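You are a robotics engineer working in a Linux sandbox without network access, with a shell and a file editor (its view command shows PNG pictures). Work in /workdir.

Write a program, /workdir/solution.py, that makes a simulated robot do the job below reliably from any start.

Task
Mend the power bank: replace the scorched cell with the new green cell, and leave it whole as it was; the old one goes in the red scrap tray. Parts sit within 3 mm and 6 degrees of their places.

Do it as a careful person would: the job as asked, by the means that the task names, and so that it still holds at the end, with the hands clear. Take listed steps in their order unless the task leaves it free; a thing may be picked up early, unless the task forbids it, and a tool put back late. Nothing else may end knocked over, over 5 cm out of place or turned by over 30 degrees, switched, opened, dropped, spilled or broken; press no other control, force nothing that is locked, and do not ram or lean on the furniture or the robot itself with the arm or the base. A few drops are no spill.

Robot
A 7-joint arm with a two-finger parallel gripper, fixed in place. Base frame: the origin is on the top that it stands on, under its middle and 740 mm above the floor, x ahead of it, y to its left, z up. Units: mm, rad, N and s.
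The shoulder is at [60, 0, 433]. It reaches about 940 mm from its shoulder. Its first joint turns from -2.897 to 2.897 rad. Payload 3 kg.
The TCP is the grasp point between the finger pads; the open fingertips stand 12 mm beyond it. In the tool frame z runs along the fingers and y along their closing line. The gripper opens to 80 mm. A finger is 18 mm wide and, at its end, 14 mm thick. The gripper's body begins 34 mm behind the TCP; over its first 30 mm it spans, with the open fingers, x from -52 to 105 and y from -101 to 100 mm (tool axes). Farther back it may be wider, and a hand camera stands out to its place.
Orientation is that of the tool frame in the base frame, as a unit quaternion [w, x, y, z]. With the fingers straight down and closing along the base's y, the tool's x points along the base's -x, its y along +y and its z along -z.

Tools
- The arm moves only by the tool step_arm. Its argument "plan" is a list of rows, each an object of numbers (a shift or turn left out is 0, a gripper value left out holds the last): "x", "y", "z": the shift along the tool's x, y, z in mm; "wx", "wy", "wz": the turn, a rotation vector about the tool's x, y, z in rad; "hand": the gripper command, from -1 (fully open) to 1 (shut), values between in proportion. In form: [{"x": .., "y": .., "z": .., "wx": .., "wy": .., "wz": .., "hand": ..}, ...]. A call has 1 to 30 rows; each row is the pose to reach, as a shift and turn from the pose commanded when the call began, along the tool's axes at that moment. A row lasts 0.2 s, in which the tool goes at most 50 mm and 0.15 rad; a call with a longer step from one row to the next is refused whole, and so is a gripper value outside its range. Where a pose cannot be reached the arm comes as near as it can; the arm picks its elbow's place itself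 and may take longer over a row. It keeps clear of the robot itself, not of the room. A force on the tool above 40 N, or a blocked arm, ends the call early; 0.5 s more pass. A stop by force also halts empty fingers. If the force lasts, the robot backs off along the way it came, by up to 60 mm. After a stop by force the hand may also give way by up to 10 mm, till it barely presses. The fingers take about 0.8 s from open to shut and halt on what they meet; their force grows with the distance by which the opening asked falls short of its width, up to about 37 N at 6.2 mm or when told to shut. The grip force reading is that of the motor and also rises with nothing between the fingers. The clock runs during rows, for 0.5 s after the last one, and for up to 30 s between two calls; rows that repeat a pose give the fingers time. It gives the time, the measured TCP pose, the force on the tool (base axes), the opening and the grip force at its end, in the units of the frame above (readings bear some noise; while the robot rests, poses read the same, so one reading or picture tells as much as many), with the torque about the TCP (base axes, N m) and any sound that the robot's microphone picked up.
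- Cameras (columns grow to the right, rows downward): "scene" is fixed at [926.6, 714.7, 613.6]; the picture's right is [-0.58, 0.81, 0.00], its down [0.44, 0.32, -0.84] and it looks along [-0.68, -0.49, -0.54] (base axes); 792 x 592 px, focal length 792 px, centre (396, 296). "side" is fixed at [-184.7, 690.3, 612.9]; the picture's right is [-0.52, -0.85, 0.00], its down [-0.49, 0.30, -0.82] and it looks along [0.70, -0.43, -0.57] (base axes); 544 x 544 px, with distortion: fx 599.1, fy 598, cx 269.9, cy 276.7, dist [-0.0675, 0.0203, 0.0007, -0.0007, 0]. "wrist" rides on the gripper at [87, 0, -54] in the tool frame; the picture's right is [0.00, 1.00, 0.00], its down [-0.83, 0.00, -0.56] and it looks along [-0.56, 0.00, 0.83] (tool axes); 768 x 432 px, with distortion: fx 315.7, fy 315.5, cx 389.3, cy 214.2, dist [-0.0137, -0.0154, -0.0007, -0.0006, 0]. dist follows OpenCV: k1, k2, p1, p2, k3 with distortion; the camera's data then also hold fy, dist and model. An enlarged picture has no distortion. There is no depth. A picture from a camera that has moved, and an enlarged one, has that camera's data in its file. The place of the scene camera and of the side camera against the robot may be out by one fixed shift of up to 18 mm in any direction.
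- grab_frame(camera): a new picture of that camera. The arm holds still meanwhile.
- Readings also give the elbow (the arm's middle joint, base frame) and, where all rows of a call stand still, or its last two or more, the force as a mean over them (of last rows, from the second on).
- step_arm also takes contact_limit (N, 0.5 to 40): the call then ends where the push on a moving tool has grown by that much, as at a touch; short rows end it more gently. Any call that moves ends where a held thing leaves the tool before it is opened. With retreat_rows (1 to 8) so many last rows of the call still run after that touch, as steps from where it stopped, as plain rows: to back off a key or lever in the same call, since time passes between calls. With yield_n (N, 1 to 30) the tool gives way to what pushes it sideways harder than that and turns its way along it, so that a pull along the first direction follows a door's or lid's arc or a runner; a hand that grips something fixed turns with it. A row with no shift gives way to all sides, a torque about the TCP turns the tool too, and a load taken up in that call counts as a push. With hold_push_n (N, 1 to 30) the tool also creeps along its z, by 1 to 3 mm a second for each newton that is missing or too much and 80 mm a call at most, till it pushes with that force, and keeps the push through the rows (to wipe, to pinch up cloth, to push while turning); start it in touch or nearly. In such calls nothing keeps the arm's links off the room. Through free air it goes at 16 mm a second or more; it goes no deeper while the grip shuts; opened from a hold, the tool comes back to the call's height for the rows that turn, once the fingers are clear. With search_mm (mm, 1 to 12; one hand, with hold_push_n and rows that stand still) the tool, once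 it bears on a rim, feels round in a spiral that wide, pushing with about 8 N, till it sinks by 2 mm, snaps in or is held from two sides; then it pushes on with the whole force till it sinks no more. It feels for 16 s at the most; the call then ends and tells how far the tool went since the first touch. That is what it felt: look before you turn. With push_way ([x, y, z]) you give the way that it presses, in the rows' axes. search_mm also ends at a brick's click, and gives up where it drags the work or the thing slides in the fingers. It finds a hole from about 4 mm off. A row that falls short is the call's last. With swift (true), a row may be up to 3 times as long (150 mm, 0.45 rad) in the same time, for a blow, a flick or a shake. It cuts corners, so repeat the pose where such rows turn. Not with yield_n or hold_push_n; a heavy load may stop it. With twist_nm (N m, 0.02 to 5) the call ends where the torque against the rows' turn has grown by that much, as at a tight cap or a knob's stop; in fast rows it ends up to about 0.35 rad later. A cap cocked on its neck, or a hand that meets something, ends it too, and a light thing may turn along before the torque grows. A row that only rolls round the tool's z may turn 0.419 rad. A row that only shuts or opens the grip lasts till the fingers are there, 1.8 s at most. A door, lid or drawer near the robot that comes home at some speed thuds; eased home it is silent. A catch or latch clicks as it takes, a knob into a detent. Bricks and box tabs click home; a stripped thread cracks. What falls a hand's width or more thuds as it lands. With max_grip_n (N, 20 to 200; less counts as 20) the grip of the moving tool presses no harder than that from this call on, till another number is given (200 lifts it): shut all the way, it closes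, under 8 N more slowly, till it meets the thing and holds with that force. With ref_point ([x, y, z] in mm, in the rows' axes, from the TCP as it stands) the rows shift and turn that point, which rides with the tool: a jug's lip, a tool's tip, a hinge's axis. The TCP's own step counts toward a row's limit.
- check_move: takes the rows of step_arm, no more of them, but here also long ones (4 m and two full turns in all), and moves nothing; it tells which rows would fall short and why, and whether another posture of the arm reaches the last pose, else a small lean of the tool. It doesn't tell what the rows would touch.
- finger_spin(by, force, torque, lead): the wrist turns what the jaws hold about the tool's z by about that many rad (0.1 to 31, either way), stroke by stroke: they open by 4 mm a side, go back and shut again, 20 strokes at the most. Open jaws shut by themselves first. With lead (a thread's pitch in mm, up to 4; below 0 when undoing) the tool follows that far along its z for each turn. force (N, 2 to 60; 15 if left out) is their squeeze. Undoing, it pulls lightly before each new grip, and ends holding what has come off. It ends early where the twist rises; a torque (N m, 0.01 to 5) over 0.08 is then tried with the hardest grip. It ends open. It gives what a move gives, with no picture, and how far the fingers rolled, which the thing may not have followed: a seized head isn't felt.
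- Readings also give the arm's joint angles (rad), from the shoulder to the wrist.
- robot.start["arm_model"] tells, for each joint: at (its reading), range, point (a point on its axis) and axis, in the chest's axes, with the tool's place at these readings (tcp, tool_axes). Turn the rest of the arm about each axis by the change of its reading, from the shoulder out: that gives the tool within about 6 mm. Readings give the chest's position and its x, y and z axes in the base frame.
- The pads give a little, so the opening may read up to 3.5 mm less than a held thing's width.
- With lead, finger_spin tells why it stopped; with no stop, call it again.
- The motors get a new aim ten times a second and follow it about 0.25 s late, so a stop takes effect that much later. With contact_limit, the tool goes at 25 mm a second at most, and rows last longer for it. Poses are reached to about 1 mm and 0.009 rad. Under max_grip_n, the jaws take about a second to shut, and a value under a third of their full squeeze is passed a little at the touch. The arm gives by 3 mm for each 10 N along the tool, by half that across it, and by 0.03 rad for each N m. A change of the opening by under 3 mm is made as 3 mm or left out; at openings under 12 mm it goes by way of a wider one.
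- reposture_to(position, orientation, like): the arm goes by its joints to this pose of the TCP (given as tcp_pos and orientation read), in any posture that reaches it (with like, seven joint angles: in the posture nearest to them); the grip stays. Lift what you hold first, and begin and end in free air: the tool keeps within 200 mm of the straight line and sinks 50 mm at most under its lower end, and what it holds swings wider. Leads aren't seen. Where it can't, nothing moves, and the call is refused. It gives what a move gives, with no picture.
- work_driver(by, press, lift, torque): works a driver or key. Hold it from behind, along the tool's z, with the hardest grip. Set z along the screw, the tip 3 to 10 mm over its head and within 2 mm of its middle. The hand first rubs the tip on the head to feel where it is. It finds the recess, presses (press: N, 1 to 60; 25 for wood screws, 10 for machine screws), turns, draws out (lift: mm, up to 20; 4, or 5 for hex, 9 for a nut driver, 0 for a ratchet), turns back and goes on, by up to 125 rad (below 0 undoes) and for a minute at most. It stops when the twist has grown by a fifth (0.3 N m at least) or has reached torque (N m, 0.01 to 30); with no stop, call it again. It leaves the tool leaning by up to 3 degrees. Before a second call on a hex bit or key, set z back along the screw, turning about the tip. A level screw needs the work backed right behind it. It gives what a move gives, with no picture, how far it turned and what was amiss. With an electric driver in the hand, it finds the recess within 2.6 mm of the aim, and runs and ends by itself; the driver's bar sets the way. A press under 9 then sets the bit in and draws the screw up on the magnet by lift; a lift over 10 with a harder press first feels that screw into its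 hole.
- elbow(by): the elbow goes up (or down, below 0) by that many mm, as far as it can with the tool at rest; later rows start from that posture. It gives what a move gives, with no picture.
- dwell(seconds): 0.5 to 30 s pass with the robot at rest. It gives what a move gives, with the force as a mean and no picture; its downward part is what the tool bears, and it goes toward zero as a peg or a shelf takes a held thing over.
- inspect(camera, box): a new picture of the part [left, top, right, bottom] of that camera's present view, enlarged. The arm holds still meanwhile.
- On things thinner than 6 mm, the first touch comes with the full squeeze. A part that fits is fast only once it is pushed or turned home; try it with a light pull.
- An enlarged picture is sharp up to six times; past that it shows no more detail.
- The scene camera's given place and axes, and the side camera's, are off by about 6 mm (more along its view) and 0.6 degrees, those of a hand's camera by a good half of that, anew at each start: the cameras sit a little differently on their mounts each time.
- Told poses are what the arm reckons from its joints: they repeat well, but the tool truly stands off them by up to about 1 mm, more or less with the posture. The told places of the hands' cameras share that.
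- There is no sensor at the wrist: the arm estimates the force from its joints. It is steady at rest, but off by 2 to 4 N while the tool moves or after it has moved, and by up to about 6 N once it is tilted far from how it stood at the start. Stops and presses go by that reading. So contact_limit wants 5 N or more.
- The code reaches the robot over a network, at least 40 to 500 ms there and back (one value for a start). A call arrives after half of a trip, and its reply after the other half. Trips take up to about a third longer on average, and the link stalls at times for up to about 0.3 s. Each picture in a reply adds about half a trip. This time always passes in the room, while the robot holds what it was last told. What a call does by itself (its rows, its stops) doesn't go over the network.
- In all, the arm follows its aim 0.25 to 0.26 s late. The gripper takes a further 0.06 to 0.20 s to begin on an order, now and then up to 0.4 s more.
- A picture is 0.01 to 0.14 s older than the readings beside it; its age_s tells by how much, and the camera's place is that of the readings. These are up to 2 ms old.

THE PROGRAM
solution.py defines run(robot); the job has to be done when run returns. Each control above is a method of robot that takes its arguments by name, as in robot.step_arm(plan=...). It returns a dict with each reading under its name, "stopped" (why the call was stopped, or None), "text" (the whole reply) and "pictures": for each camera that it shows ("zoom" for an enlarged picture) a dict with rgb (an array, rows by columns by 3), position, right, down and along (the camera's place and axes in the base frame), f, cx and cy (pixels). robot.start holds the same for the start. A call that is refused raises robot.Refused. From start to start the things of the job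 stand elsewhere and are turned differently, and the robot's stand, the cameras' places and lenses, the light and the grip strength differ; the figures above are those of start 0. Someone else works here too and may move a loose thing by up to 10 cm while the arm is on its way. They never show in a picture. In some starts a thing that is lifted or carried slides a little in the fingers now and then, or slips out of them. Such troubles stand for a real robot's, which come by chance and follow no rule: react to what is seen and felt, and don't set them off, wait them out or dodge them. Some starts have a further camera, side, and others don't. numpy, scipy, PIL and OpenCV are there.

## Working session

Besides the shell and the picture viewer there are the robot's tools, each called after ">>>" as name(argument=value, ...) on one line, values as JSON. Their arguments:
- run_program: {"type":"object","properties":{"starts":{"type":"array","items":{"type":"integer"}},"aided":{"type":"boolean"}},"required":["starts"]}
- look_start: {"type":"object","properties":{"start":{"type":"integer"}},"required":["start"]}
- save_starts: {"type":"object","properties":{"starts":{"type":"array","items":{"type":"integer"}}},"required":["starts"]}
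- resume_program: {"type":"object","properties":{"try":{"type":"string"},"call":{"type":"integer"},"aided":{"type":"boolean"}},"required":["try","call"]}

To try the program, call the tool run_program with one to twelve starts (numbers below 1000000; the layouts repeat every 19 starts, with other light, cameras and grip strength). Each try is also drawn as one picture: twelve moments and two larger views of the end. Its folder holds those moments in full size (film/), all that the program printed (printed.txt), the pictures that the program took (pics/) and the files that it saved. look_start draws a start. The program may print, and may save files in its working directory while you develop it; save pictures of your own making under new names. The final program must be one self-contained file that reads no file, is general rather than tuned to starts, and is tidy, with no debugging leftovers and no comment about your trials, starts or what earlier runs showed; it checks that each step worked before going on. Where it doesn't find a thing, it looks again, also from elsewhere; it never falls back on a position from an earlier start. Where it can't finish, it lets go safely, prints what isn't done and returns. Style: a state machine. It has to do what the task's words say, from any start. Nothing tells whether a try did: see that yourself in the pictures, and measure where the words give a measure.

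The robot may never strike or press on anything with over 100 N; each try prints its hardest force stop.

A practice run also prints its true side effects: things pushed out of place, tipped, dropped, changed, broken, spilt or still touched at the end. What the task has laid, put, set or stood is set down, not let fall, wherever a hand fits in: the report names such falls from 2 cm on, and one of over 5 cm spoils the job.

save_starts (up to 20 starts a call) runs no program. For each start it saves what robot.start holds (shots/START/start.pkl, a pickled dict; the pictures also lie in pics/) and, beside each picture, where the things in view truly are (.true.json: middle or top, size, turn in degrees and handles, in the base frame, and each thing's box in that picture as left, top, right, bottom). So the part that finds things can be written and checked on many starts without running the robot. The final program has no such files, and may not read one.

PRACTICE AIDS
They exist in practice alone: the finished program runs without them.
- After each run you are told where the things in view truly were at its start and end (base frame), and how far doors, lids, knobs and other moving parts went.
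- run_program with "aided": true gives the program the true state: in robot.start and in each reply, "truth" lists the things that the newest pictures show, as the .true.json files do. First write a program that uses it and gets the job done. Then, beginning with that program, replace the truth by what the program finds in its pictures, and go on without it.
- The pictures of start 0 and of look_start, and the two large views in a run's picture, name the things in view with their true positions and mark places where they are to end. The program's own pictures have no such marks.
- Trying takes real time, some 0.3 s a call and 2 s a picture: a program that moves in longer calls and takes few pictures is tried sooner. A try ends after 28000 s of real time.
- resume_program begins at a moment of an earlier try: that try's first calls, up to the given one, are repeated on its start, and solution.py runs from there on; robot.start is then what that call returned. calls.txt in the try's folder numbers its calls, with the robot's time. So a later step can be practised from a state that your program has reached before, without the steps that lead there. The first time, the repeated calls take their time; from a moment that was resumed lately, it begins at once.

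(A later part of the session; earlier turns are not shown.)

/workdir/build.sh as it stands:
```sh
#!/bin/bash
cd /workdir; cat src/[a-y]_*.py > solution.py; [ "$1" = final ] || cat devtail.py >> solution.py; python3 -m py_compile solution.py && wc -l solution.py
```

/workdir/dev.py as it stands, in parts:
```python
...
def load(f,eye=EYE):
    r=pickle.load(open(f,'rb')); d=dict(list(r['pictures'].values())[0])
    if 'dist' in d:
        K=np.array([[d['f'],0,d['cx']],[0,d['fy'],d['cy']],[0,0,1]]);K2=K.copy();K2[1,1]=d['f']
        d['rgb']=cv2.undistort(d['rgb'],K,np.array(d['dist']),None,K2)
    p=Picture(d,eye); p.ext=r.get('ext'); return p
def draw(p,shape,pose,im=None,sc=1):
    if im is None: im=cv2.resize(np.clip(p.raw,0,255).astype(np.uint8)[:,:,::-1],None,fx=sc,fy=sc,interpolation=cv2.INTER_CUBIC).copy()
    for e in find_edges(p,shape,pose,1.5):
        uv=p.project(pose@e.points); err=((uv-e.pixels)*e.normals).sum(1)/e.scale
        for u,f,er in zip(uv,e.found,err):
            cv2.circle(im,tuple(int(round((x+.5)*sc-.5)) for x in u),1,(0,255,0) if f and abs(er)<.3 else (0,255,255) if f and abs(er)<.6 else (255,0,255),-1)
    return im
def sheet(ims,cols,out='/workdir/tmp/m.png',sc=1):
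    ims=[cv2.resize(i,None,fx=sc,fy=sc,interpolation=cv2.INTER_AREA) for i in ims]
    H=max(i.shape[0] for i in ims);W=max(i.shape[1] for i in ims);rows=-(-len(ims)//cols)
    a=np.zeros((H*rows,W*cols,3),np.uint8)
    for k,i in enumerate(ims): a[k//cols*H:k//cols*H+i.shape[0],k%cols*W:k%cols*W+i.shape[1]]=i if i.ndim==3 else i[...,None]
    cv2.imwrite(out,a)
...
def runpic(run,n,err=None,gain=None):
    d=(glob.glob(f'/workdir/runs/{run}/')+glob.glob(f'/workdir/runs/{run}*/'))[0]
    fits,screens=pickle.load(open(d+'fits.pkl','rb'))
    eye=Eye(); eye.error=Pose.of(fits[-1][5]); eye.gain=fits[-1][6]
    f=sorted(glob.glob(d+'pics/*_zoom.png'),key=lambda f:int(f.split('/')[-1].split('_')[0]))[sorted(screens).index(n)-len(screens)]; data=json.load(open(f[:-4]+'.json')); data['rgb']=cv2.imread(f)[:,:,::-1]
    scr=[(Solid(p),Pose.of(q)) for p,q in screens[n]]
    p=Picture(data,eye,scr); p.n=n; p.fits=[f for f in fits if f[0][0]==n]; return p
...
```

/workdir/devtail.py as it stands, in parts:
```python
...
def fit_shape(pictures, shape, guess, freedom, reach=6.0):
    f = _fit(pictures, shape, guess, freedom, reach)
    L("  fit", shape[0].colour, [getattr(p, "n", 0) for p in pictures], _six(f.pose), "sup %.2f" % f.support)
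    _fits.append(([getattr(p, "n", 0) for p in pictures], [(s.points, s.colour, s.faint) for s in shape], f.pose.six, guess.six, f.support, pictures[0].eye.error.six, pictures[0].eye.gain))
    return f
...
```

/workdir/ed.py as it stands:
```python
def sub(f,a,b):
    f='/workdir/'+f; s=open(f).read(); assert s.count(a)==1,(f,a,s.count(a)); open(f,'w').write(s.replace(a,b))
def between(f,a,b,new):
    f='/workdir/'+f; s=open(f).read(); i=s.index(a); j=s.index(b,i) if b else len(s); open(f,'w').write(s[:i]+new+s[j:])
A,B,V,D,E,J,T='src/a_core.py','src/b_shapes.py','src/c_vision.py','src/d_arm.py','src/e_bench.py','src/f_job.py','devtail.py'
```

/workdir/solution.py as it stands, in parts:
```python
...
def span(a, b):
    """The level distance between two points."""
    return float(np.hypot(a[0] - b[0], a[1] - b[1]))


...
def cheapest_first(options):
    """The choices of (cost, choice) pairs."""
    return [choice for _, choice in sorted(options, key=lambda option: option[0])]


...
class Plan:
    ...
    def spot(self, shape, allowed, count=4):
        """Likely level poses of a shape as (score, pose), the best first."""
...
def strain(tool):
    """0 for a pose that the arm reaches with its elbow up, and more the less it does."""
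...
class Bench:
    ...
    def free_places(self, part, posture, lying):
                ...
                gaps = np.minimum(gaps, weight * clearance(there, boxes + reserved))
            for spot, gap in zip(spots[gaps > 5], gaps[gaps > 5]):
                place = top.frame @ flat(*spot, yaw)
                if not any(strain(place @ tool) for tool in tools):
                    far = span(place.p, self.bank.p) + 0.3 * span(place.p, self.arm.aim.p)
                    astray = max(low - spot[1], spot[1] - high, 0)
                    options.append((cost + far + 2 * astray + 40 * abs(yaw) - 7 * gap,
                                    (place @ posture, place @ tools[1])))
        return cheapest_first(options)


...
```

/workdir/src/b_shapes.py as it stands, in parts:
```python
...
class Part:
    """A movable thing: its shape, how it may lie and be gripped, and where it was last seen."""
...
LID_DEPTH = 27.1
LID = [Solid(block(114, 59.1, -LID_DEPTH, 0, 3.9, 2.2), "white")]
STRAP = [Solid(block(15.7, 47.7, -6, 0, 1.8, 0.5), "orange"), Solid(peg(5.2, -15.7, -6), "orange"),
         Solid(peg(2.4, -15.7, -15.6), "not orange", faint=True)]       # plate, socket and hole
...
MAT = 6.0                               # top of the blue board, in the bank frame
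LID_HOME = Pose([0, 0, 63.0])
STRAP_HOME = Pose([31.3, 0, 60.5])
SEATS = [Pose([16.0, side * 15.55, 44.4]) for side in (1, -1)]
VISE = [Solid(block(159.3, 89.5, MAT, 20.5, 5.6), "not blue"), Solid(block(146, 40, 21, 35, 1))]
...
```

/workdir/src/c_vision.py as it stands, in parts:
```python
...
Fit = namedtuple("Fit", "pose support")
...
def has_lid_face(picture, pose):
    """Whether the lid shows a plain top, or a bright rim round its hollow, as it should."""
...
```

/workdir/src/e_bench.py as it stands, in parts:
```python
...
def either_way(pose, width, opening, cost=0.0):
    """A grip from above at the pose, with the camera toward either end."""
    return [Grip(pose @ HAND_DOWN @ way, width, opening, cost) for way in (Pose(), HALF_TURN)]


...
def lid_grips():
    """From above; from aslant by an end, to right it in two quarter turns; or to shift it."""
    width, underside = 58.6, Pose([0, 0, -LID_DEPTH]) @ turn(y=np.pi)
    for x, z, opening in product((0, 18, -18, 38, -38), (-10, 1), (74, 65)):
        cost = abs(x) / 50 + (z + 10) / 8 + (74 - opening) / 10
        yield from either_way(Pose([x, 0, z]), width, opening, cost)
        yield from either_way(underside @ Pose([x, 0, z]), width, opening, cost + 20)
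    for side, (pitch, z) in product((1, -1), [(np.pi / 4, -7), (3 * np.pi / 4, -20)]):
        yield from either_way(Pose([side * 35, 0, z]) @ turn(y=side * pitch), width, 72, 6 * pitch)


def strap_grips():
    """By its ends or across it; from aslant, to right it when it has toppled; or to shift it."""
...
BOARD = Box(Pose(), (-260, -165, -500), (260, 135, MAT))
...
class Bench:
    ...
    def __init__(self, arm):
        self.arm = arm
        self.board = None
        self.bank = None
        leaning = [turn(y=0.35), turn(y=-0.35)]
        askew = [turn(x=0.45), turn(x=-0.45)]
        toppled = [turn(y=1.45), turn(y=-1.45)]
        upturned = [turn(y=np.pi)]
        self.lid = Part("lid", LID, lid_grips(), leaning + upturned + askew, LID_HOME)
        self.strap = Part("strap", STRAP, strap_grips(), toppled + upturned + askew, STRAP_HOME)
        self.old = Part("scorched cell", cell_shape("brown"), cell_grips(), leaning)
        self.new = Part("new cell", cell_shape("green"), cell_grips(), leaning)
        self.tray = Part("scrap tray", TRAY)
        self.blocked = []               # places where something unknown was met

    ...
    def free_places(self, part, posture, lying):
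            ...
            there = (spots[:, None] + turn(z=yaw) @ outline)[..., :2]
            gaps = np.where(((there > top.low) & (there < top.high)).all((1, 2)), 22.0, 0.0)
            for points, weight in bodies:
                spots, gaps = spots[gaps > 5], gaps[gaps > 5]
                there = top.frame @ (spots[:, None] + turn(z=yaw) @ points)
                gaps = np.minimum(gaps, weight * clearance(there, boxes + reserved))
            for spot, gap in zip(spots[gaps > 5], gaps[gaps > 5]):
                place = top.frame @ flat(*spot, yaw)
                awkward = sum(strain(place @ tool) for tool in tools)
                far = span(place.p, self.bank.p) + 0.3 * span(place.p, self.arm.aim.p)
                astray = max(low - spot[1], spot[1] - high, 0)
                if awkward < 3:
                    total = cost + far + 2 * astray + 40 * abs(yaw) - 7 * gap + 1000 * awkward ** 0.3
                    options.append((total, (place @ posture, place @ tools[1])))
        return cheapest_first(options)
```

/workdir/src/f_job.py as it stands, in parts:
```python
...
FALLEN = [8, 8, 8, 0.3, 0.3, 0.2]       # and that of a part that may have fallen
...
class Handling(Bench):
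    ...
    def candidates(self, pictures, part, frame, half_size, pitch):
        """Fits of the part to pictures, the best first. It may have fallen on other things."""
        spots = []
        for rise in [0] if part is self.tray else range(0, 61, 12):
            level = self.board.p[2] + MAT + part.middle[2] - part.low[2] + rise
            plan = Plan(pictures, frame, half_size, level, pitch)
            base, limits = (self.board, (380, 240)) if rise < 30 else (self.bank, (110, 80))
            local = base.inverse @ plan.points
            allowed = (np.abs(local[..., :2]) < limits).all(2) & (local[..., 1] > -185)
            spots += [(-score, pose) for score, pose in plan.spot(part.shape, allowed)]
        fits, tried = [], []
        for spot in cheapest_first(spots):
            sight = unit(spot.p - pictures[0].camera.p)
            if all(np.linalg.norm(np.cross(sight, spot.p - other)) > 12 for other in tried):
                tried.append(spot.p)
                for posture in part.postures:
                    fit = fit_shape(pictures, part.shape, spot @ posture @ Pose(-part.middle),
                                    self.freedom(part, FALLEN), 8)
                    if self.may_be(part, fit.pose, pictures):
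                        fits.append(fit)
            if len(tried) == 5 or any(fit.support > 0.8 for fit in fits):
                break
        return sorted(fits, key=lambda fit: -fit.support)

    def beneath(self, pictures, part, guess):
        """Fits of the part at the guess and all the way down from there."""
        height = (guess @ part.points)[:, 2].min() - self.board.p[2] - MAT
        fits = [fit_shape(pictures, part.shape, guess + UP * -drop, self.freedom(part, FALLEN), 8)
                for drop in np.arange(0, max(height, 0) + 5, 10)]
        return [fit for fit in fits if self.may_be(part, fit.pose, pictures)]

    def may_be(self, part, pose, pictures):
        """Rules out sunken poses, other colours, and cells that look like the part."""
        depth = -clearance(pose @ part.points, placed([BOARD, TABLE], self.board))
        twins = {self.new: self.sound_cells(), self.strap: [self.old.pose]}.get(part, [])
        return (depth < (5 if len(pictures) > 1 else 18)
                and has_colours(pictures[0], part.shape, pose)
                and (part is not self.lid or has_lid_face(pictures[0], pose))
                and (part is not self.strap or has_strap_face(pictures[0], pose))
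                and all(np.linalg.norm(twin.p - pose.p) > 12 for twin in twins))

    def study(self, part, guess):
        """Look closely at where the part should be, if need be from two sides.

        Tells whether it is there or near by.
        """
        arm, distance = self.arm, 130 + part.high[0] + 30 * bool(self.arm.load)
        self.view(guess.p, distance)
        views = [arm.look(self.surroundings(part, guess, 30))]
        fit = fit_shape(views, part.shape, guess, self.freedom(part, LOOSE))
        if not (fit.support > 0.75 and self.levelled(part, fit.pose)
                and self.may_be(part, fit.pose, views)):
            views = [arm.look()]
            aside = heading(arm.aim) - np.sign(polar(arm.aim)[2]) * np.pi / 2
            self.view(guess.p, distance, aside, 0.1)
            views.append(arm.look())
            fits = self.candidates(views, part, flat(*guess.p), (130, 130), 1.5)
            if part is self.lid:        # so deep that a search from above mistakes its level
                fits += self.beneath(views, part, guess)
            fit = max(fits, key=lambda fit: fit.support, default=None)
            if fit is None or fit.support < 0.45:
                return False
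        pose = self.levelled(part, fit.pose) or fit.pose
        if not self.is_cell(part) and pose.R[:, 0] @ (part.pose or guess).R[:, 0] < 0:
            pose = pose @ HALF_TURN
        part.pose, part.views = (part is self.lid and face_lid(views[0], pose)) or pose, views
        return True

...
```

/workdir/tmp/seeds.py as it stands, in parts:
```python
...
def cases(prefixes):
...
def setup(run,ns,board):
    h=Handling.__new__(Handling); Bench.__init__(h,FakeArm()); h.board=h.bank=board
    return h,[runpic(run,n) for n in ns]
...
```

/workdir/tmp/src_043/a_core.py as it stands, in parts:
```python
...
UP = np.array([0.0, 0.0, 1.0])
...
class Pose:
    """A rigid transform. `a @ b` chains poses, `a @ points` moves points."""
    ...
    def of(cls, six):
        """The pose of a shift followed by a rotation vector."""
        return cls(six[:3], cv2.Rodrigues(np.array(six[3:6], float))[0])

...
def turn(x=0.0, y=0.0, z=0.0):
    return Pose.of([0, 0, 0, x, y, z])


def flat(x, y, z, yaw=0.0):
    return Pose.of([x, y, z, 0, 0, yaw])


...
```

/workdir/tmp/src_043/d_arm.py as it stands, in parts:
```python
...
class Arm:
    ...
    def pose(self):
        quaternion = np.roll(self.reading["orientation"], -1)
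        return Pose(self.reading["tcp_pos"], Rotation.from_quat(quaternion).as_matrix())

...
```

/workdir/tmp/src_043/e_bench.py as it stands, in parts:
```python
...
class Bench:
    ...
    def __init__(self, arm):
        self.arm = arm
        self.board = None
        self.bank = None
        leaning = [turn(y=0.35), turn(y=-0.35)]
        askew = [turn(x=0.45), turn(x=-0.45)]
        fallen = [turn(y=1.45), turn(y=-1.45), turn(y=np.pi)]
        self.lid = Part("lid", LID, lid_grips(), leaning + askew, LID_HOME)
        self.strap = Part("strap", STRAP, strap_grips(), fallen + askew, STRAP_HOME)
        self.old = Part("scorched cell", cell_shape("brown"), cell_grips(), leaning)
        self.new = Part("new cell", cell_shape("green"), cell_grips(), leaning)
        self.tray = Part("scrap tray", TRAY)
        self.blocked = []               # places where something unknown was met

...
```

```bash
cd /workdir && cat > tmp/e.py <<'E'
exec(open('ed.py').read())
between(E,'                awkward = sum(','        return cheapest_first(options)','''                awkward = sum(strain(place @ tool) for tool in tools)
                far = span(place.p, self.bank.p) + 0.3 * span(place.p, self.arm.aim.p)
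                astray = max(low - spot[1], spot[1] - high, 0)
                demerit = far + 2 * astray + 40 * abs(yaw) - 7 * gap + 1000 * np.cbrt(awkward)
                if awkward < 3:
                    options.append((cost + demerit, (place @ posture, place @ tools[1])))
''')
E
python3 tmp/e.py; awk 'length > 100' src/*.py; ./build.sh && echo "FLIP = True; SALT = 5" >> solution.py
```

```text
1825 solution.py
```

>>> run_program(starts=[24,25,29,34], aided=true)

```text
start 24: the program ran to its end; ended at 499 s after 303 calls; force stops 0; side effects: none; picture: runs/048_start24/film.png
truly, at the start (base frame, mm): green cell middle [241.0, 280.0, 15.0], turned 134.0 degrees; power bank lid middle [475.0, 280.0, 49.0], turned -180.0 degrees; red scrap tray top [290.0, 365.0, 10.0], turned -180.0 degrees; power bank leaflet middle [585.0, -38.0, 133.0], turned 172.0 degrees
truly, at the end (base frame, mm): green cell middle [491.0, 264.0, 45.0], turned 180.0 degrees; green cell middle [241.0, 280.0, 15.0], turned 134.0 degrees; cell strap middle [506.0, 280.0, 53.0], turned 180.0 degrees; power bank lid middle [511.0, 398.0, 20.0], turned 177.0 degrees; scorched cell middle [491.0, 295.0, 45.0], turned 180.0 degrees; red scrap tray top [290.0, 365.0, 10.0], turned 180.0 degrees; clamped power bank middle [475.0, 280.0, 29.0], turned 180.0 degrees; blue job board middle [475.0, 265.0, 9.0], turned 180.0 degrees; power bank leaflet middle [585.0, -38.0, 133.0], turned 172.0 degrees
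While taking off the lid: the lid has left the fingers.
While taking off the lid: the lid is not to be found.
While taking off the lid: the lid is not to be found.
While taking off the lid: the lid is not to be found.
While taking off the lid: the lid is not to be found.
While taking off the lid: the lid is not to be found.
Not done: taking off the lid; telling which cell is scorched; taking off the strap; putting the scorched cell in the scrap tray; putting in the new cell; putting the strap back; putting the lid back; checking the result

start 25: the program ran to its end; ended at 455 s after 316 calls; force stops 0; side effects: none; picture: runs/048_start25/film.png
truly, at the start (base frame, mm): green cell middle [278.0, 209.0, 15.0], turned 162.0 degrees; power bank lid middle [475.0, 280.0, 49.0], turned -180.0 degrees; red scrap tray top [290.0, 365.0, 10.0], turned -180.0 degrees; clamped power bank middle [475.0, 280.0, 29.0], turned -180.0 degrees; blue job board middle [475.0, 265.0, 9.0], turned -180.0 degrees; scrap tray middle [290.0, 365.0, 19.0], turned -180.0 degrees
truly, at the end (base frame, mm): green cell middle [491.0, 264.0, 45.0], turned -180.0 degrees; green cell middle [278.0, 209.0, 15.0], turned 162.0 degrees; cell strap middle [506.0, 280.0, 53.0], turned -180.0 degrees; power bank lid middle [510.0, 397.0, 20.0], turned 175.0 degrees; scorched cell middle [491.0, 295.0, 45.0], turned -180.0 degrees; red scrap tray top [290.0, 365.0, 10.0], turned -180.0 degrees; clamped power bank middle [475.0, 280.0, 29.0], turned -180.0 degrees; blue job board middle [475.0, 265.0, 9.0], turned -180.0 degrees; power bank leaflet middle [515.0, -20.0, 133.0], turned -180.0 degrees
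While taking off the lid: the lid has left the fingers.
While taking off the lid: the lid is not to be found.
While taking off the lid: the lid is not to be found.
While taking off the lid: the lid is not to be found.
While taking off the lid: the lid is not to be found.
While taking off the lid: the lid is not to be found.
Not done: taking off the lid; telling which cell is scorched; taking off the strap; putting the scorched cell in the scrap tray; putting in the new cell; putting the strap back; putting the lid back; checking the result

start 29: the program ran to its end; ended at 451 s after 338 calls; force stops 0; side effects: none; picture: runs/048_start29/film.png
truly, at the start (base frame, mm): green cell middle [247.0, 254.0, 15.0], turned 16.0 degrees; power bank lid middle [475.0, 280.0, 49.0], turned -180.0 degrees; red scrap tray top [290.0, 365.0, 10.0], turned -180.0 degrees; clamped power bank middle [475.0, 280.0, 29.0], turned -180.0 degrees; scrap tray middle [290.0, 365.0, 19.0], turned -180.0 degrees; blue job board middle [475.0, 265.0, 9.0], turned -180.0 degrees
truly, at the end (base frame, mm): green cell middle [491.0, 295.0, 45.0], turned -180.0 degrees; power bank lid middle [475.0, 280.0, 49.0], turned -180.0 degrees; scorched cell middle [290.0, 362.0, 19.0], turned 180.0 degrees; red scrap tray top [290.0, 365.0, 10.0], turned 180.0 degrees; clamped power bank middle [475.0, 280.0, 29.0], turned -180.0 degrees; blue job board middle [475.0, 265.0, 9.0], turned -180.0 degrees; scrap tray middle [290.0, 365.0, 19.0], turned 180.0 degrees; power bank leaflet middle [539.0, -22.0, 133.0], turned -175.0 degrees
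While taking off the lid: the lid has left the fingers.
While putting the scorched cell in the scrap tray: the scorched cell has left the fingers.
While putting the lid back: the lid has to be gripped anew.
While putting the lid back: the lid has to be gripped anew.
While putting the lid back: the lid has to be gripped anew.
The power bank is mended and the scorched cell is in the scrap tray.

start 34: the program ran to its end; ended at 456 s after 316 calls; force stops 0; side effects: none; picture: runs/048_start34/film.png
truly, at the start (base frame, mm): green cell middle [250.0, 243.0, 17.0], turned -25.0 degrees; power bank lid middle [475.0, 280.0, 49.0], turned -180.0 degrees; red scrap tray top [290.0, 365.0, 10.0], turned -180.0 degrees; clamped power bank middle [475.0, 280.0, 29.0], turned -180.0 degrees; blue job board middle [475.0, 265.0, 9.0], turned -180.0 degrees; scrap tray middle [290.0, 365.0, 19.0], turned -180.0 degrees; power bank leaflet middle [378.0, -24.0, 133.0], turned 174.0 degrees
truly, at the end (base frame, mm): green cell middle [491.0, 295.0, 45.0], turned -180.0 degrees; power bank lid middle [475.0, 280.0, 49.0], turned 180.0 degrees; scorched cell middle [289.0, 368.0, 19.0], turned -180.0 degrees; red scrap tray top [290.0, 365.0, 10.0], turned -180.0 degrees; clamped power bank middle [475.0, 280.0, 29.0], turned -180.0 degrees; blue job board middle [475.0, 265.0, 9.0], turned -180.0 degrees; scrap tray middle [290.0, 365.0, 19.0], turned -180.0 degrees; power bank leaflet middle [378.0, -24.0, 133.0], turned 174.0 degrees
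While taking off the lid: the lid has left the fingers.
While putting the lid back: the lid has to be gripped anew.
While putting the lid back: the lid has to be gripped anew.
While putting the lid back: the lid has to be gripped anew.
The power bank is mended and the scorched cell is in the scrap tray.
```

```bash
cd /workdir && for r in 24 25; do awk '{n=substr($1,2)+0} n>=50 && n<=75' runs/048_start$r/log.txt | grep "fit white\|found\|study\|SETB" | awk '$NF>0.42' | cut -c1-110 | head -12; done; cat > tmp/v.py <<'E'
exec(open('dev.py').read())
ims=[]
for r in ('048_start24','048_start25'):
    fits,screens=pickle.load(open(f'runs/{r}/fits.pkl','rb'))
    ns=[n for n in sorted(screens) if n>50][1:4]
    for n in ns:
        p=runpic(r,n); fs=[f for f in fits if n in f[0]]
        f=max(fs,key=lambda f:f[4]); im=draw(p,LID,Pose.of(f[2])); cv2.putText(im,f"{r} {n} {f[4]:.2f}",(5,25),0,.9,(0,255,255),2); ims.append(im)
sheet(ims,3,sc=.66)
E
python3 tmp/v.py
```

```text
[50] SETBACK the lid has left the fingers
[50]  study lid
[57]   fit white [54, 57] [33.9, 109.36, 43.39, 22.39, -4.5, -4.35] sup 0.49
[57]   fit white [54, 57] [37.27, 114.72, 40.85, 3.13, 8.18, -1.42] sup 0.49
[57]   fit white [54, 57] [36.86, 120.38, 16.66, 157.28, 4.52, 175.63] sup 0.48
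[57]   fit white [54, 57] [33.88, 108.93, 42.64, 26.68, -4.46, -4.37] sup 0.48
[60]  study lid
[63]   fit white [63] [35.12, 115.98, 33.24, 16.33, -0.19, -3.25] sup 0.79
[67]   fit white [64, 67] [35.52, 117.58, 35.04, 0.54, 0.42, -3.24] sup 0.95
[73]   fit white [73] [-187.29, 158.49, 35.42, -44.79, -0.67, -0.5] sup 0.55
[73]  study lid
[50] SETBACK the lid has left the fingers
[50]  study lid
[60]  study lid
[70]   fit white [70] [-158.71, 147.87, 45.31, 25.88, 2.76, 1.25] sup 0.43
[70]   fit white [70] [-157.77, 152.69, 46.58, -46.74, 0.24, -0.01] sup 0.55
[70]  study lid
```

View /workdir/tmp/m.png

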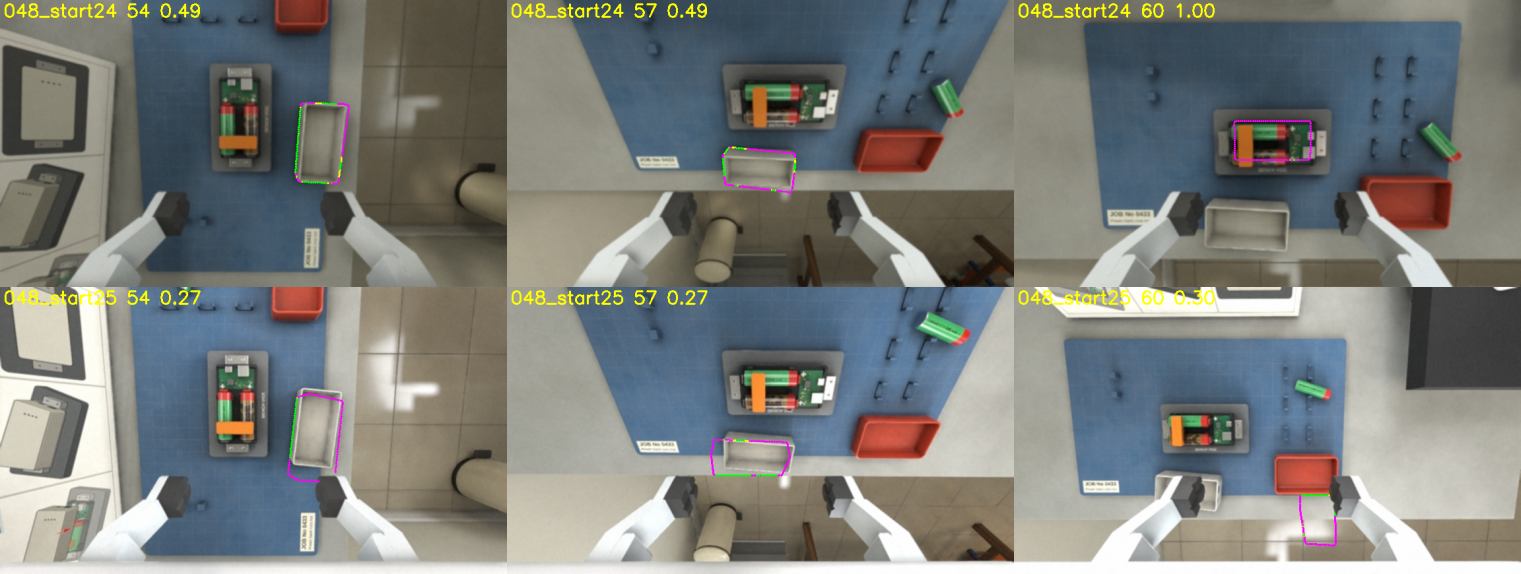

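```bash
cd /workdir && cat > tmp/e.py <<'E'
exec(open('ed.py').read())
sub(J,'''            spots += [(-score, pose)''','''            if part is self.lid:        # the bare strip along the table's edge looks like it
                allowed &= local[..., 1] < BOARD.high[1]
            spots += [(-score, pose)''')
between(J,'                for posture in part.postures:','            if len(tried) == 5','''                guesses = [spot @ posture @ Pose(-part.middle) for posture in part.postures]
                fits += self.fits_near(pictures, part, guesses)
''')
between(J,'    def beneath(','    def may_be(','''    def fits_near(self, pictures, part, guesses):
        """The plausible fits of a part that may have fallen, from each of the guesses."""
        fits, freedom = [], self.freedom(part, FALLEN)
        for guess in guesses:
            fit = fit_shape(pictures, part.shape, guess, freedom, 8)
            if part is self.lid and not has_lid_face(pictures[0], fit.pose):
                fit = fit_shape(pictures, part.shape, fit.pose @ LID_UNDERSIDE, freedom, 4)
            fits.append(fit)
        return [fit for fit in fits if self.may_be(part, fit.pose, pictures)]

''')
sub(J,'''                fits += self.beneath(views, part, guess)
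''','''                drops = np.arange(0, max((guess @ part.points)[:, 2].min(), 1), 10)
                fits += self.fits_near(views, part, [guess + UP * -drop for drop in drops])
''')
sub(B,'''LID_HOME = Pose([0, 0, 63.0])
''','''LID_HOME = Pose([0, 0, 63.0])
LID_UNDERSIDE = Pose([0, 0, -LID_DEPTH]) @ turn(y=np.pi)
''')
sub(E,'''    width, underside = 58.6, Pose([0, 0, -LID_DEPTH]) @ turn(y=np.pi)
''','''    width = 58.6
''')
sub(E,'either_way(underside @','either_way(LID_UNDERSIDE @')
sub(E,'''        toppled = [turn(y=1.45), turn(y=-1.45)]
        upturned = [turn(y=np.pi)]
        self.lid = Part("lid", LID, lid_grips(), leaning + upturned + askew, LID_HOME)
        self.strap = Part("strap", STRAP, strap_grips(), toppled + upturned + askew, STRAP_HOME)''','''        fallen = [turn(y=1.45), turn(y=-1.45), turn(y=np.pi)]
        self.lid = Part("lid", LID, lid_grips(), leaning + askew, LID_HOME)
        self.strap = Part("strap", STRAP, strap_grips(), fallen + askew, STRAP_HOME)''')
E
python3 tmp/e.py; awk 'length > 100' src/*.py; cat > tmp/s4.py <<'E'
exec(open('tmp/seeds.py').read().split("if __name__")[0])
from multiprocessing import Pool
C=[c for c in cases(['%03d'%k for k in range(30,49)]) if c[2]=='lid' and not (c[0]=='042_start33' and c[1][0]>90) and not (c[0] in('048_start24','048_start25') and c[1][0]>70)]
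C=[c for k,c in enumerate(C) if sum(d[0]==c[0] for d in C[:k])<3]
def one(k):
    run,ns,name,board,guess,truth,old=C[k]
    h,views=setup(run,ns,board); part=h.lid
    fits=h.candidates(views,part,flat(*guess.p),(130,130),1.5)
    drops=np.arange(0,max((guess@part.points)[:,2].min(),1),10)
    fits+=h.fits_near(views,part,[guess+UP*-d for d in drops])
    b=max(fits,key=lambda x:x.support,default=Fit(Pose(),0))
    err=np.linalg.norm(b.pose@part.middle-truth[0]) if truth else -1
    return run,ns,b.support,err,np.degrees(b.pose.tilt),truth[2] if truth else -1,old[4]
with Pool(2) as P: R=P.map(one,range(len(C)))
print(len(R))
for r in R:
    if r[2]<.7 or r[3]>3.5 or (r[5]>=0 and abs(r[4]-r[5])>4): print(r[0],r[1],'sup %.2f err %.1f tilt %.0f true %.0f oldsup %.2f'%r[2:])
E
time timeout 570 python3 tmp/s4.py
```

```text
112
035_start1015 [215, 218] sup 0.62 err -1.0 tilt 31 true -1 oldsup 0.62
037_start5 [264, 267] sup 0.54 err 5.4 tilt 13 true 0 oldsup 0.54
042_start31 [53, 56] sup 0.18 err 116.8 tilt 14 true 180 oldsup 0.37
042_start31 [63, 66] sup 0.31 err 362.8 tilt 0 true 180 oldsup 0.31
042_start31 [73, 76] sup 0.28 err 362.2 tilt 5 true 180 oldsup 0.30
042_start33 [59, 62] sup 0.72 err 4.2 tilt 4 true 0 oldsup 0.59
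043_start33 [53, 56] sup 0.64 err 1.3 tilt 179 true 180 oldsup 0.68
045_start33 [59, 62] sup 0.71 err 7.7 tilt 8 true 0 oldsup 0.71
047_start21 [75, 78] sup 0.26 err 88.6 tilt 30 true 180 oldsup 0.26
047_start21 [85, 88] sup 0.34 err 317.9 tilt 20 true 180 oldsup 0.35
047_start25 [54, 57] sup 0.12 err 34.3 tilt 14 true 180 oldsup 0.29
047_start25 [64, 67] sup 0.09 err 252.0 tilt 6 true 180 oldsup 0.22
047_start29 [54, 57] sup 0.63 err 2.0 tilt 180 true 180 oldsup 0.63
047_start29 [194, 197] sup 0.60 err 2.0 tilt 179 true 180 oldsup 0.62
048_start24 [54, 57] sup 0.64 err 1.8 tilt 179 true 180 oldsup 0.49
048_start25 [54, 57] sup 0.27 err 27.4 tilt 19 true 180 oldsup 0.27
048_start25 [64, 67] sup 0.05 err 346.6 tilt 14 true 180 oldsup 0.22
048_start29 [54, 57] sup 0.56 err 1.8 tilt 180 true 180 oldsup 0.57
048_start29 [216, 219] sup 0.53 err 1.9 tilt 179 true 180 oldsup 0.53
048_start34 [55, 58] sup 0.68 err 2.2 tilt 180 true 180 oldsup 0.69
real	1m40.547s
user	3m15.079s
sys	0m1.423s
```

```bash
cd /workdir && grep -n "\.middle" src/*.py | cut -c1-120; sed -e 's/part=h.lid$/part=h.lid; part.middle=np.array([0,0,float(sys.argv[1])])/' -e 's/^    fits+=h.fits_near/    pass#/' tmp/s4.py > tmp/s5.py; for z in -13.55 -6 0; do echo == $z; python3 tmp/s5.py $z | awk 'NR>1 && ($5<0.45 || $7>4)' | cut -c1-70 | tr '\n' ';' | sed 's/ oldsup[ 0-9.]*//g; s/start//g; s/ tilt [0-9]* true [-0-9]*//g'; echo; done
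```

```text
src/b_shapes.py:78:        self.middle = (self.low + self.high) / 2
src/f_job.py:31:            level = self.board.p[2] + MAT + part.middle[2] - part.low[2] + rise
src/f_job.py:44:                guesses = [spot @ posture @ Pose(-part.middle) for posture in part.postures]
== -13.55
036_14 [49, 52] sup 0.43 err 18.7;037_5 [264, 267] sup 0.54 err 5.4;042_31 [53, 56] sup 0.18 err 116.8;042_31 [63, 66] sup 0.31 err 362.8;042_31 [73, 76] sup 0.28 err 362.2;042_33 [49, 52] sup 0.47 err 16.8;042_33 [59, 62] sup 0.59 err 9.2;044_33 [66, 69] sup 0.57 err 32.5;045_28 [63, 66] sup 0.02 err 104.2;045_28 [219, 222] sup 0.03 err 103.2;045_33 [49, 52] sup 0.49 err 20.8;045_33 [59, 62] sup 0.71 err 7.7;047_21 [75, 78] sup 0.26 err 88.6;047_21 [85, 88] sup 0.34 err 317.9;047_25 [54, 57] sup 0.12 err 34.3;047_25 [64, 67] sup 0.04 err 325.4;048_24 [64, 67] sup 0.00 err 648.6;048_25 [54, 57] sup 0.27 err 27.4;048_25 [64, 67] sup 0.05 err 346.6;
== -6
033_11 [232, 235] sup 0.96 err 7.6;036_0 [52, 55] sup 0.97 err 8.2;036_0 [62, 65] sup 0.97 err 8.2;036_1 [53, 56] sup 0.92 err 7.5;036_1 [63, 66] sup 0.93 err 7.3;036_14 [49, 52] sup 0.93 err 8.3;036_16 [354, 357] sup 0.96 err 7.8;036_17 [52, 55] sup 0.97 err 7.5;036_17 [62, 65] sup 0.96 err 8.4;036_3 [48, 51] sup 0.90 err 8.8;036_4 [264, 267] sup 0.87 err 7.8;036_6 [267, 270] sup 0.94 err 7.8;036_7 [227, 230] sup 1.00 err 8.4;036_8 [52, 55] sup 0.99 err 7.3;036_8 [62, 65] sup 0.98 err 8.0;036_9 [53, 56] sup 1.00 err 8.0;037_10 [223, 226] sup 0.95 err 7.4;037_12 [310, 313] sup 1.00 err 7.1;037_5 [264, 267] sup 0.84 err 9.5;037_5 [275, 278] sup 0.95 err 9.6;039_16 [212, 215] sup 0.86 err 7.6;039_2 [238, 241] sup 0.99 err 8.8;042_20 [52, 55] sup 0.99 err 9.6;042_20 [62, 65] sup 0.99 err 8.8;042_21 [52, 55] sup 0.99 err 8.3;042_21 [68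, 71] sup 1.00 err 8.4;042_22 [52, 55] sup 1.00 err 8.3;042_26 [52, 55] sup 0.98 err 8.8;042_26 [62, 65] sup 0.95 err 9.1;042_28 [52, 55] sup 0.86 err 8.4;042_31 [53, 56] sup 0.41 err 35.3;042_31 [63, 66] sup 0.26 err 364.8;042_31 [73, 76] sup 0.28 err 362.4;042_33 [49, 52] sup 0.56 err 18.5;042_33 [59, 62] sup 0.67 err 6.8;042_33 [70, 73] sup 0.91 err 7.5;042_35 [52, 55] sup 0.98 err 7.5;042_35 [68, 71] sup 0.94 err 7.4;042_37 [48, 51] sup 0.93 err 8.5;042_37 [58, 61] sup 0.92 err 9.3;043_22 [52, 55] sup 1.00 err 8.4;043_22 [62, 65] sup 1.00 err 7.9;043_28 [52, 55] sup 0.99 err 7.7;043_28 [62, 65] sup 0.99 err 8.3;043_31 [52, 55] sup 0.92 err 6.3;043_31 [68, 71] sup 0.96 err 7.1;043_33 [53, 56] sup 0.64 err 8.0;043_39 [218, 221] sup 0.98 err 8.9;043_41 [52, 55] sup 0.99 err 8.2;043_41 [68, 71] sup 0.97 err 8.7;043_45 [239, 242] sup 0.93 err 6.6;043_47 [52, 55] sup 0.96 err 8.4;044_33 [53, 56] sup 0.99 err 9.3;044_33 [66, 69] sup 0.97 err 9.6;044_47 [52, 55] sup 0.94 err 7.7;044_47 [62, 65] sup 0.95 err 7.7;045_28 [53, 56] sup 0.84 err 8.9;045_28 [63, 66] sup 0.02 err 107.6;045_28 [219, 222] sup 0.03 err 99.5;045_31 [53, 56] sup 0.92 err 9.1;045_31 [63, 66] sup 0.93 err 8.7;045_31 [337, 340] sup 0.84 err 9.3;045_33 [49, 52] sup 0.56 err 18.3;045_33 [59, 62] sup 0.71 err 10.1;045_33 [81, 84] sup 0.99 err 8.2;045_47 [53, 56] sup 1.00 err 7.7;045_47 [69, 72] sup 0.96 err 8.2;046_28 [53, 56] sup 0.98 err 7.2;046_28 [69, 72] sup 0.96 err 8.2;046_31 [53, 56] sup 0.78 err 8.9;046_31 [63, 66] sup 0.99 err 9.0;046_31 [314, 317] sup 0.80 err 9.0;047_19 [54, 57] sup 1.00 err 8.6;047_19 [70, 73] sup 0.99 err 8.6;047_21 [48, 51] sup 0.93 err 8.3;047_21 [75, 78] sup 0.27 err 66.3;047_21 [85, 88] sup 0.17 err 320.3;047_22 [79, 82] sup 0.78 err 8.1;047_22 [89, 92] sup 1.00 err 8.3;047_22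 [241, 244] sup 1.00 err 8.2;047_24 [56, 59] sup 0.71 err 7.7;047_24 [66, 69] sup 1.00 err 8.6;047_24 [193, 196] sup 0.00 err 618.5;047_25 [54, 57] sup 0.18 err 38.9;047_25 [64, 67] sup 0.00 err 624.3;047_25 [77, 80] sup 0.93 err 8.4;047_26 [54, 57] sup 0.89 err 8.1;047_26 [64, 67] sup 1.00 err 8.9;047_26 [192, 195] sup 0.95 err 8.9;047_29 [54, 57] sup 0.63 err 7.6;047_29 [64, 67] sup 1.00 err 8.6;047_29 [194, 197] sup 0.00 err 609.3;047_34 [54, 57] sup 0.72 err 8.0;047_34 [64, 67] sup 1.00 err 8.9;047_34 [196, 199] sup 0.82 err 9.1;048_24 [54, 57] sup 0.64 err 7.8;048_24 [64, 67] sup 0.00 err 648.2;048_25 [54, 57] sup 0.32 err 14.5;048_25 [64, 67] sup 0.05 err 347.3;048_29 [54, 57] sup 0.56 err 7.3;048_29 [64, 67] sup 1.00 err 8.6;048_29 [216, 219] sup 0.52 err 8.5;048_34 [55, 58] sup 0.68 err 7.9;048_34 [65, 68] sup 1.00 err 8.8;048_34 [193, 196] sup 0.79 err 8.9;
== 0
033_11 [232, 235] sup 0.97 err 13.5;036_0 [52, 55] sup 0.97 err 14.3;036_0 [62, 65] sup 0.97 err 14.2;036_1 [53, 56] sup 0.92 err 13.5;036_1 [63, 66] sup 0.94 err 13.2;036_14 [49, 52] sup 0.93 err 14.2;036_16 [354, 357] sup 0.96 err 13.7;036_17 [52, 55] sup 0.96 err 14.2;036_17 [62, 65] sup 0.96 err 14.3;036_3 [48, 51] sup 0.90 err 14.8;036_4 [264, 267] sup 0.87 err 13.7;036_6 [267, 270] sup 0.94 err 13.7;036_7 [227, 230] sup 1.00 err 14.4;036_8 [52, 55] sup 0.99 err 13.1;036_8 [62, 65] sup 0.98 err 13.9;036_9 [53, 56] sup 1.00 err 13.9;037_10 [223, 226] sup 0.95 err 13.4;037_12 [310, 313] sup 1.00 err 13.0;037_5 [264, 267] sup 0.84 err 15.5;037_5 [275, 278] sup 0.95 err 15.6;039_16 [212, 215] sup 0.86 err 13.6;039_2 [238, 241] sup 0.99 err 14.6;042_20 [52, 55] sup 1.00 err 15.1;042_20 [62, 65] sup 0.99 err 14.8;042_21 [52, 55] sup 0.99 err 14.1;042_21 [68, 71] sup 1.00 err 14.3;042_22 [52, 55] sup 1.00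 err 14.2;042_26 [52, 55] sup 0.98 err 13.4;042_26 [62, 65] sup 0.95 err 14.9;042_28 [52, 55] sup 0.87 err 14.3;042_31 [53, 56] sup 0.41 err 39.4;042_31 [63, 66] sup 0.00 err 604.1;042_31 [73, 76] sup 0.28 err 362.7;042_33 [49, 52] sup 0.90 err 13.2;042_33 [59, 62] sup 0.67 err 11.7;042_33 [70, 73] sup 0.91 err 13.4;042_35 [52, 55] sup 0.98 err 13.5;042_35 [68, 71] sup 0.65 err 23.4;042_37 [48, 51] sup 0.93 err 14.4;042_37 [58, 61] sup 0.92 err 15.2;043_22 [52, 55] sup 1.00 err 14.3;043_22 [62, 65] sup 1.00 err 13.9;043_28 [52, 55] sup 0.99 err 13.7;043_28 [62, 65] sup 0.99 err 14.2;043_31 [52, 55] sup 0.45 err 9.9;043_31 [68, 71] sup 0.96 err 13.1;043_33 [53, 56] sup 0.64 err 14.0;043_39 [218, 221] sup 0.98 err 14.9;043_41 [52, 55] sup 0.99 err 14.2;043_41 [68, 71] sup 0.97 err 14.6;043_45 [239, 242] sup 0.93 err 12.5;043_47 [52, 55] sup 0.96 err 14.4;044_33 [53, 56] sup 0.99 err 15.2;044_33 [66, 69] sup 0.97 err 14.7;044_47 [52, 55] sup 0.94 err 13.7;044_47 [62, 65] sup 0.95 err 13.7;045_28 [53, 56] sup 0.84 err 14.9;045_28 [63, 66] sup 0.02 err 108.1;045_28 [219, 222] sup 0.04 err 100.2;045_31 [53, 56] sup 0.92 err 15.1;045_31 [63, 66] sup 0.92 err 14.7;045_31 [337, 340] sup 0.84 err 15.3;045_33 [49, 52] sup 0.90 err 13.2;045_33 [59, 62] sup 0.71 err 15.1;045_33 [81, 84] sup 0.99 err 14.1;045_47 [53, 56] sup 1.00 err 13.7;045_47 [69, 72] sup 0.96 err 14.2;046_28 [53, 56] sup 0.98 err 13.2;046_28 [69, 72] sup 0.69 err 8.8;046_31 [53, 56] sup 0.78 err 14.9;046_31 [63, 66] sup 0.99 err 15.0;046_31 [314, 317] sup 0.80 err 15.0;047_19 [54, 57] sup 1.00 err 14.5;047_19 [70, 73] sup 0.74 err 10.8;047_21 [48, 51] sup 0.93 err 14.2;047_21 [75, 78] sup 0.05 err 44.0;047_21 [85, 88] sup 0.17 err 319.8;047_22 [79, 82] sup 0.78 err 14.0;047_22 [89, 92] sup 1.00 err 14.3;047_22 [241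, 244] sup 1.00 err 14.2;047_24 [56, 59] sup 0.71 err 13.5;047_24 [66, 69] sup 1.00 err 14.5;047_24 [193, 196] sup 0.83 err 14.6;047_25 [54, 57] sup 0.72 err 14.0;047_25 [64, 67] sup 0.04 err 346.6;047_25 [77, 80] sup 0.93 err 14.3;047_26 [54, 57] sup 0.89 err 14.0;047_26 [64, 67] sup 1.00 err 14.9;047_26 [192, 195] sup 0.95 err 14.8;047_29 [54, 57] sup 0.63 err 13.5;047_29 [64, 67] sup 1.00 err 14.5;047_29 [194, 197] sup 0.60 err 14.9;047_34 [54, 57] sup 0.72 err 13.9;047_34 [64, 67] sup 1.00 err 14.9;047_34 [196, 199] sup 0.82 err 15.0;048_24 [54, 57] sup 0.10 err 94.1;048_24 [64, 67] sup 0.00 err 648.0;048_25 [54, 57] sup 0.32 err 20.0;048_25 [64, 67] sup 0.16 err 357.9;048_29 [54, 57] sup 0.57 err 13.2;048_29 [64, 67] sup 1.00 err 14.5;048_29 [216, 219] sup 0.52 err 14.4;048_34 [55, 58] sup 0.68 err 13.7;048_34 [65, 68] sup 1.00 err 14.8;048_34 [193, 196] sup 0.79 err 14.8;
```

```bash
cd /workdir && ./build.sh && rm -rf tmp/src_049 && cp -r src tmp/src_049
```

```text
1828 solution.py
```

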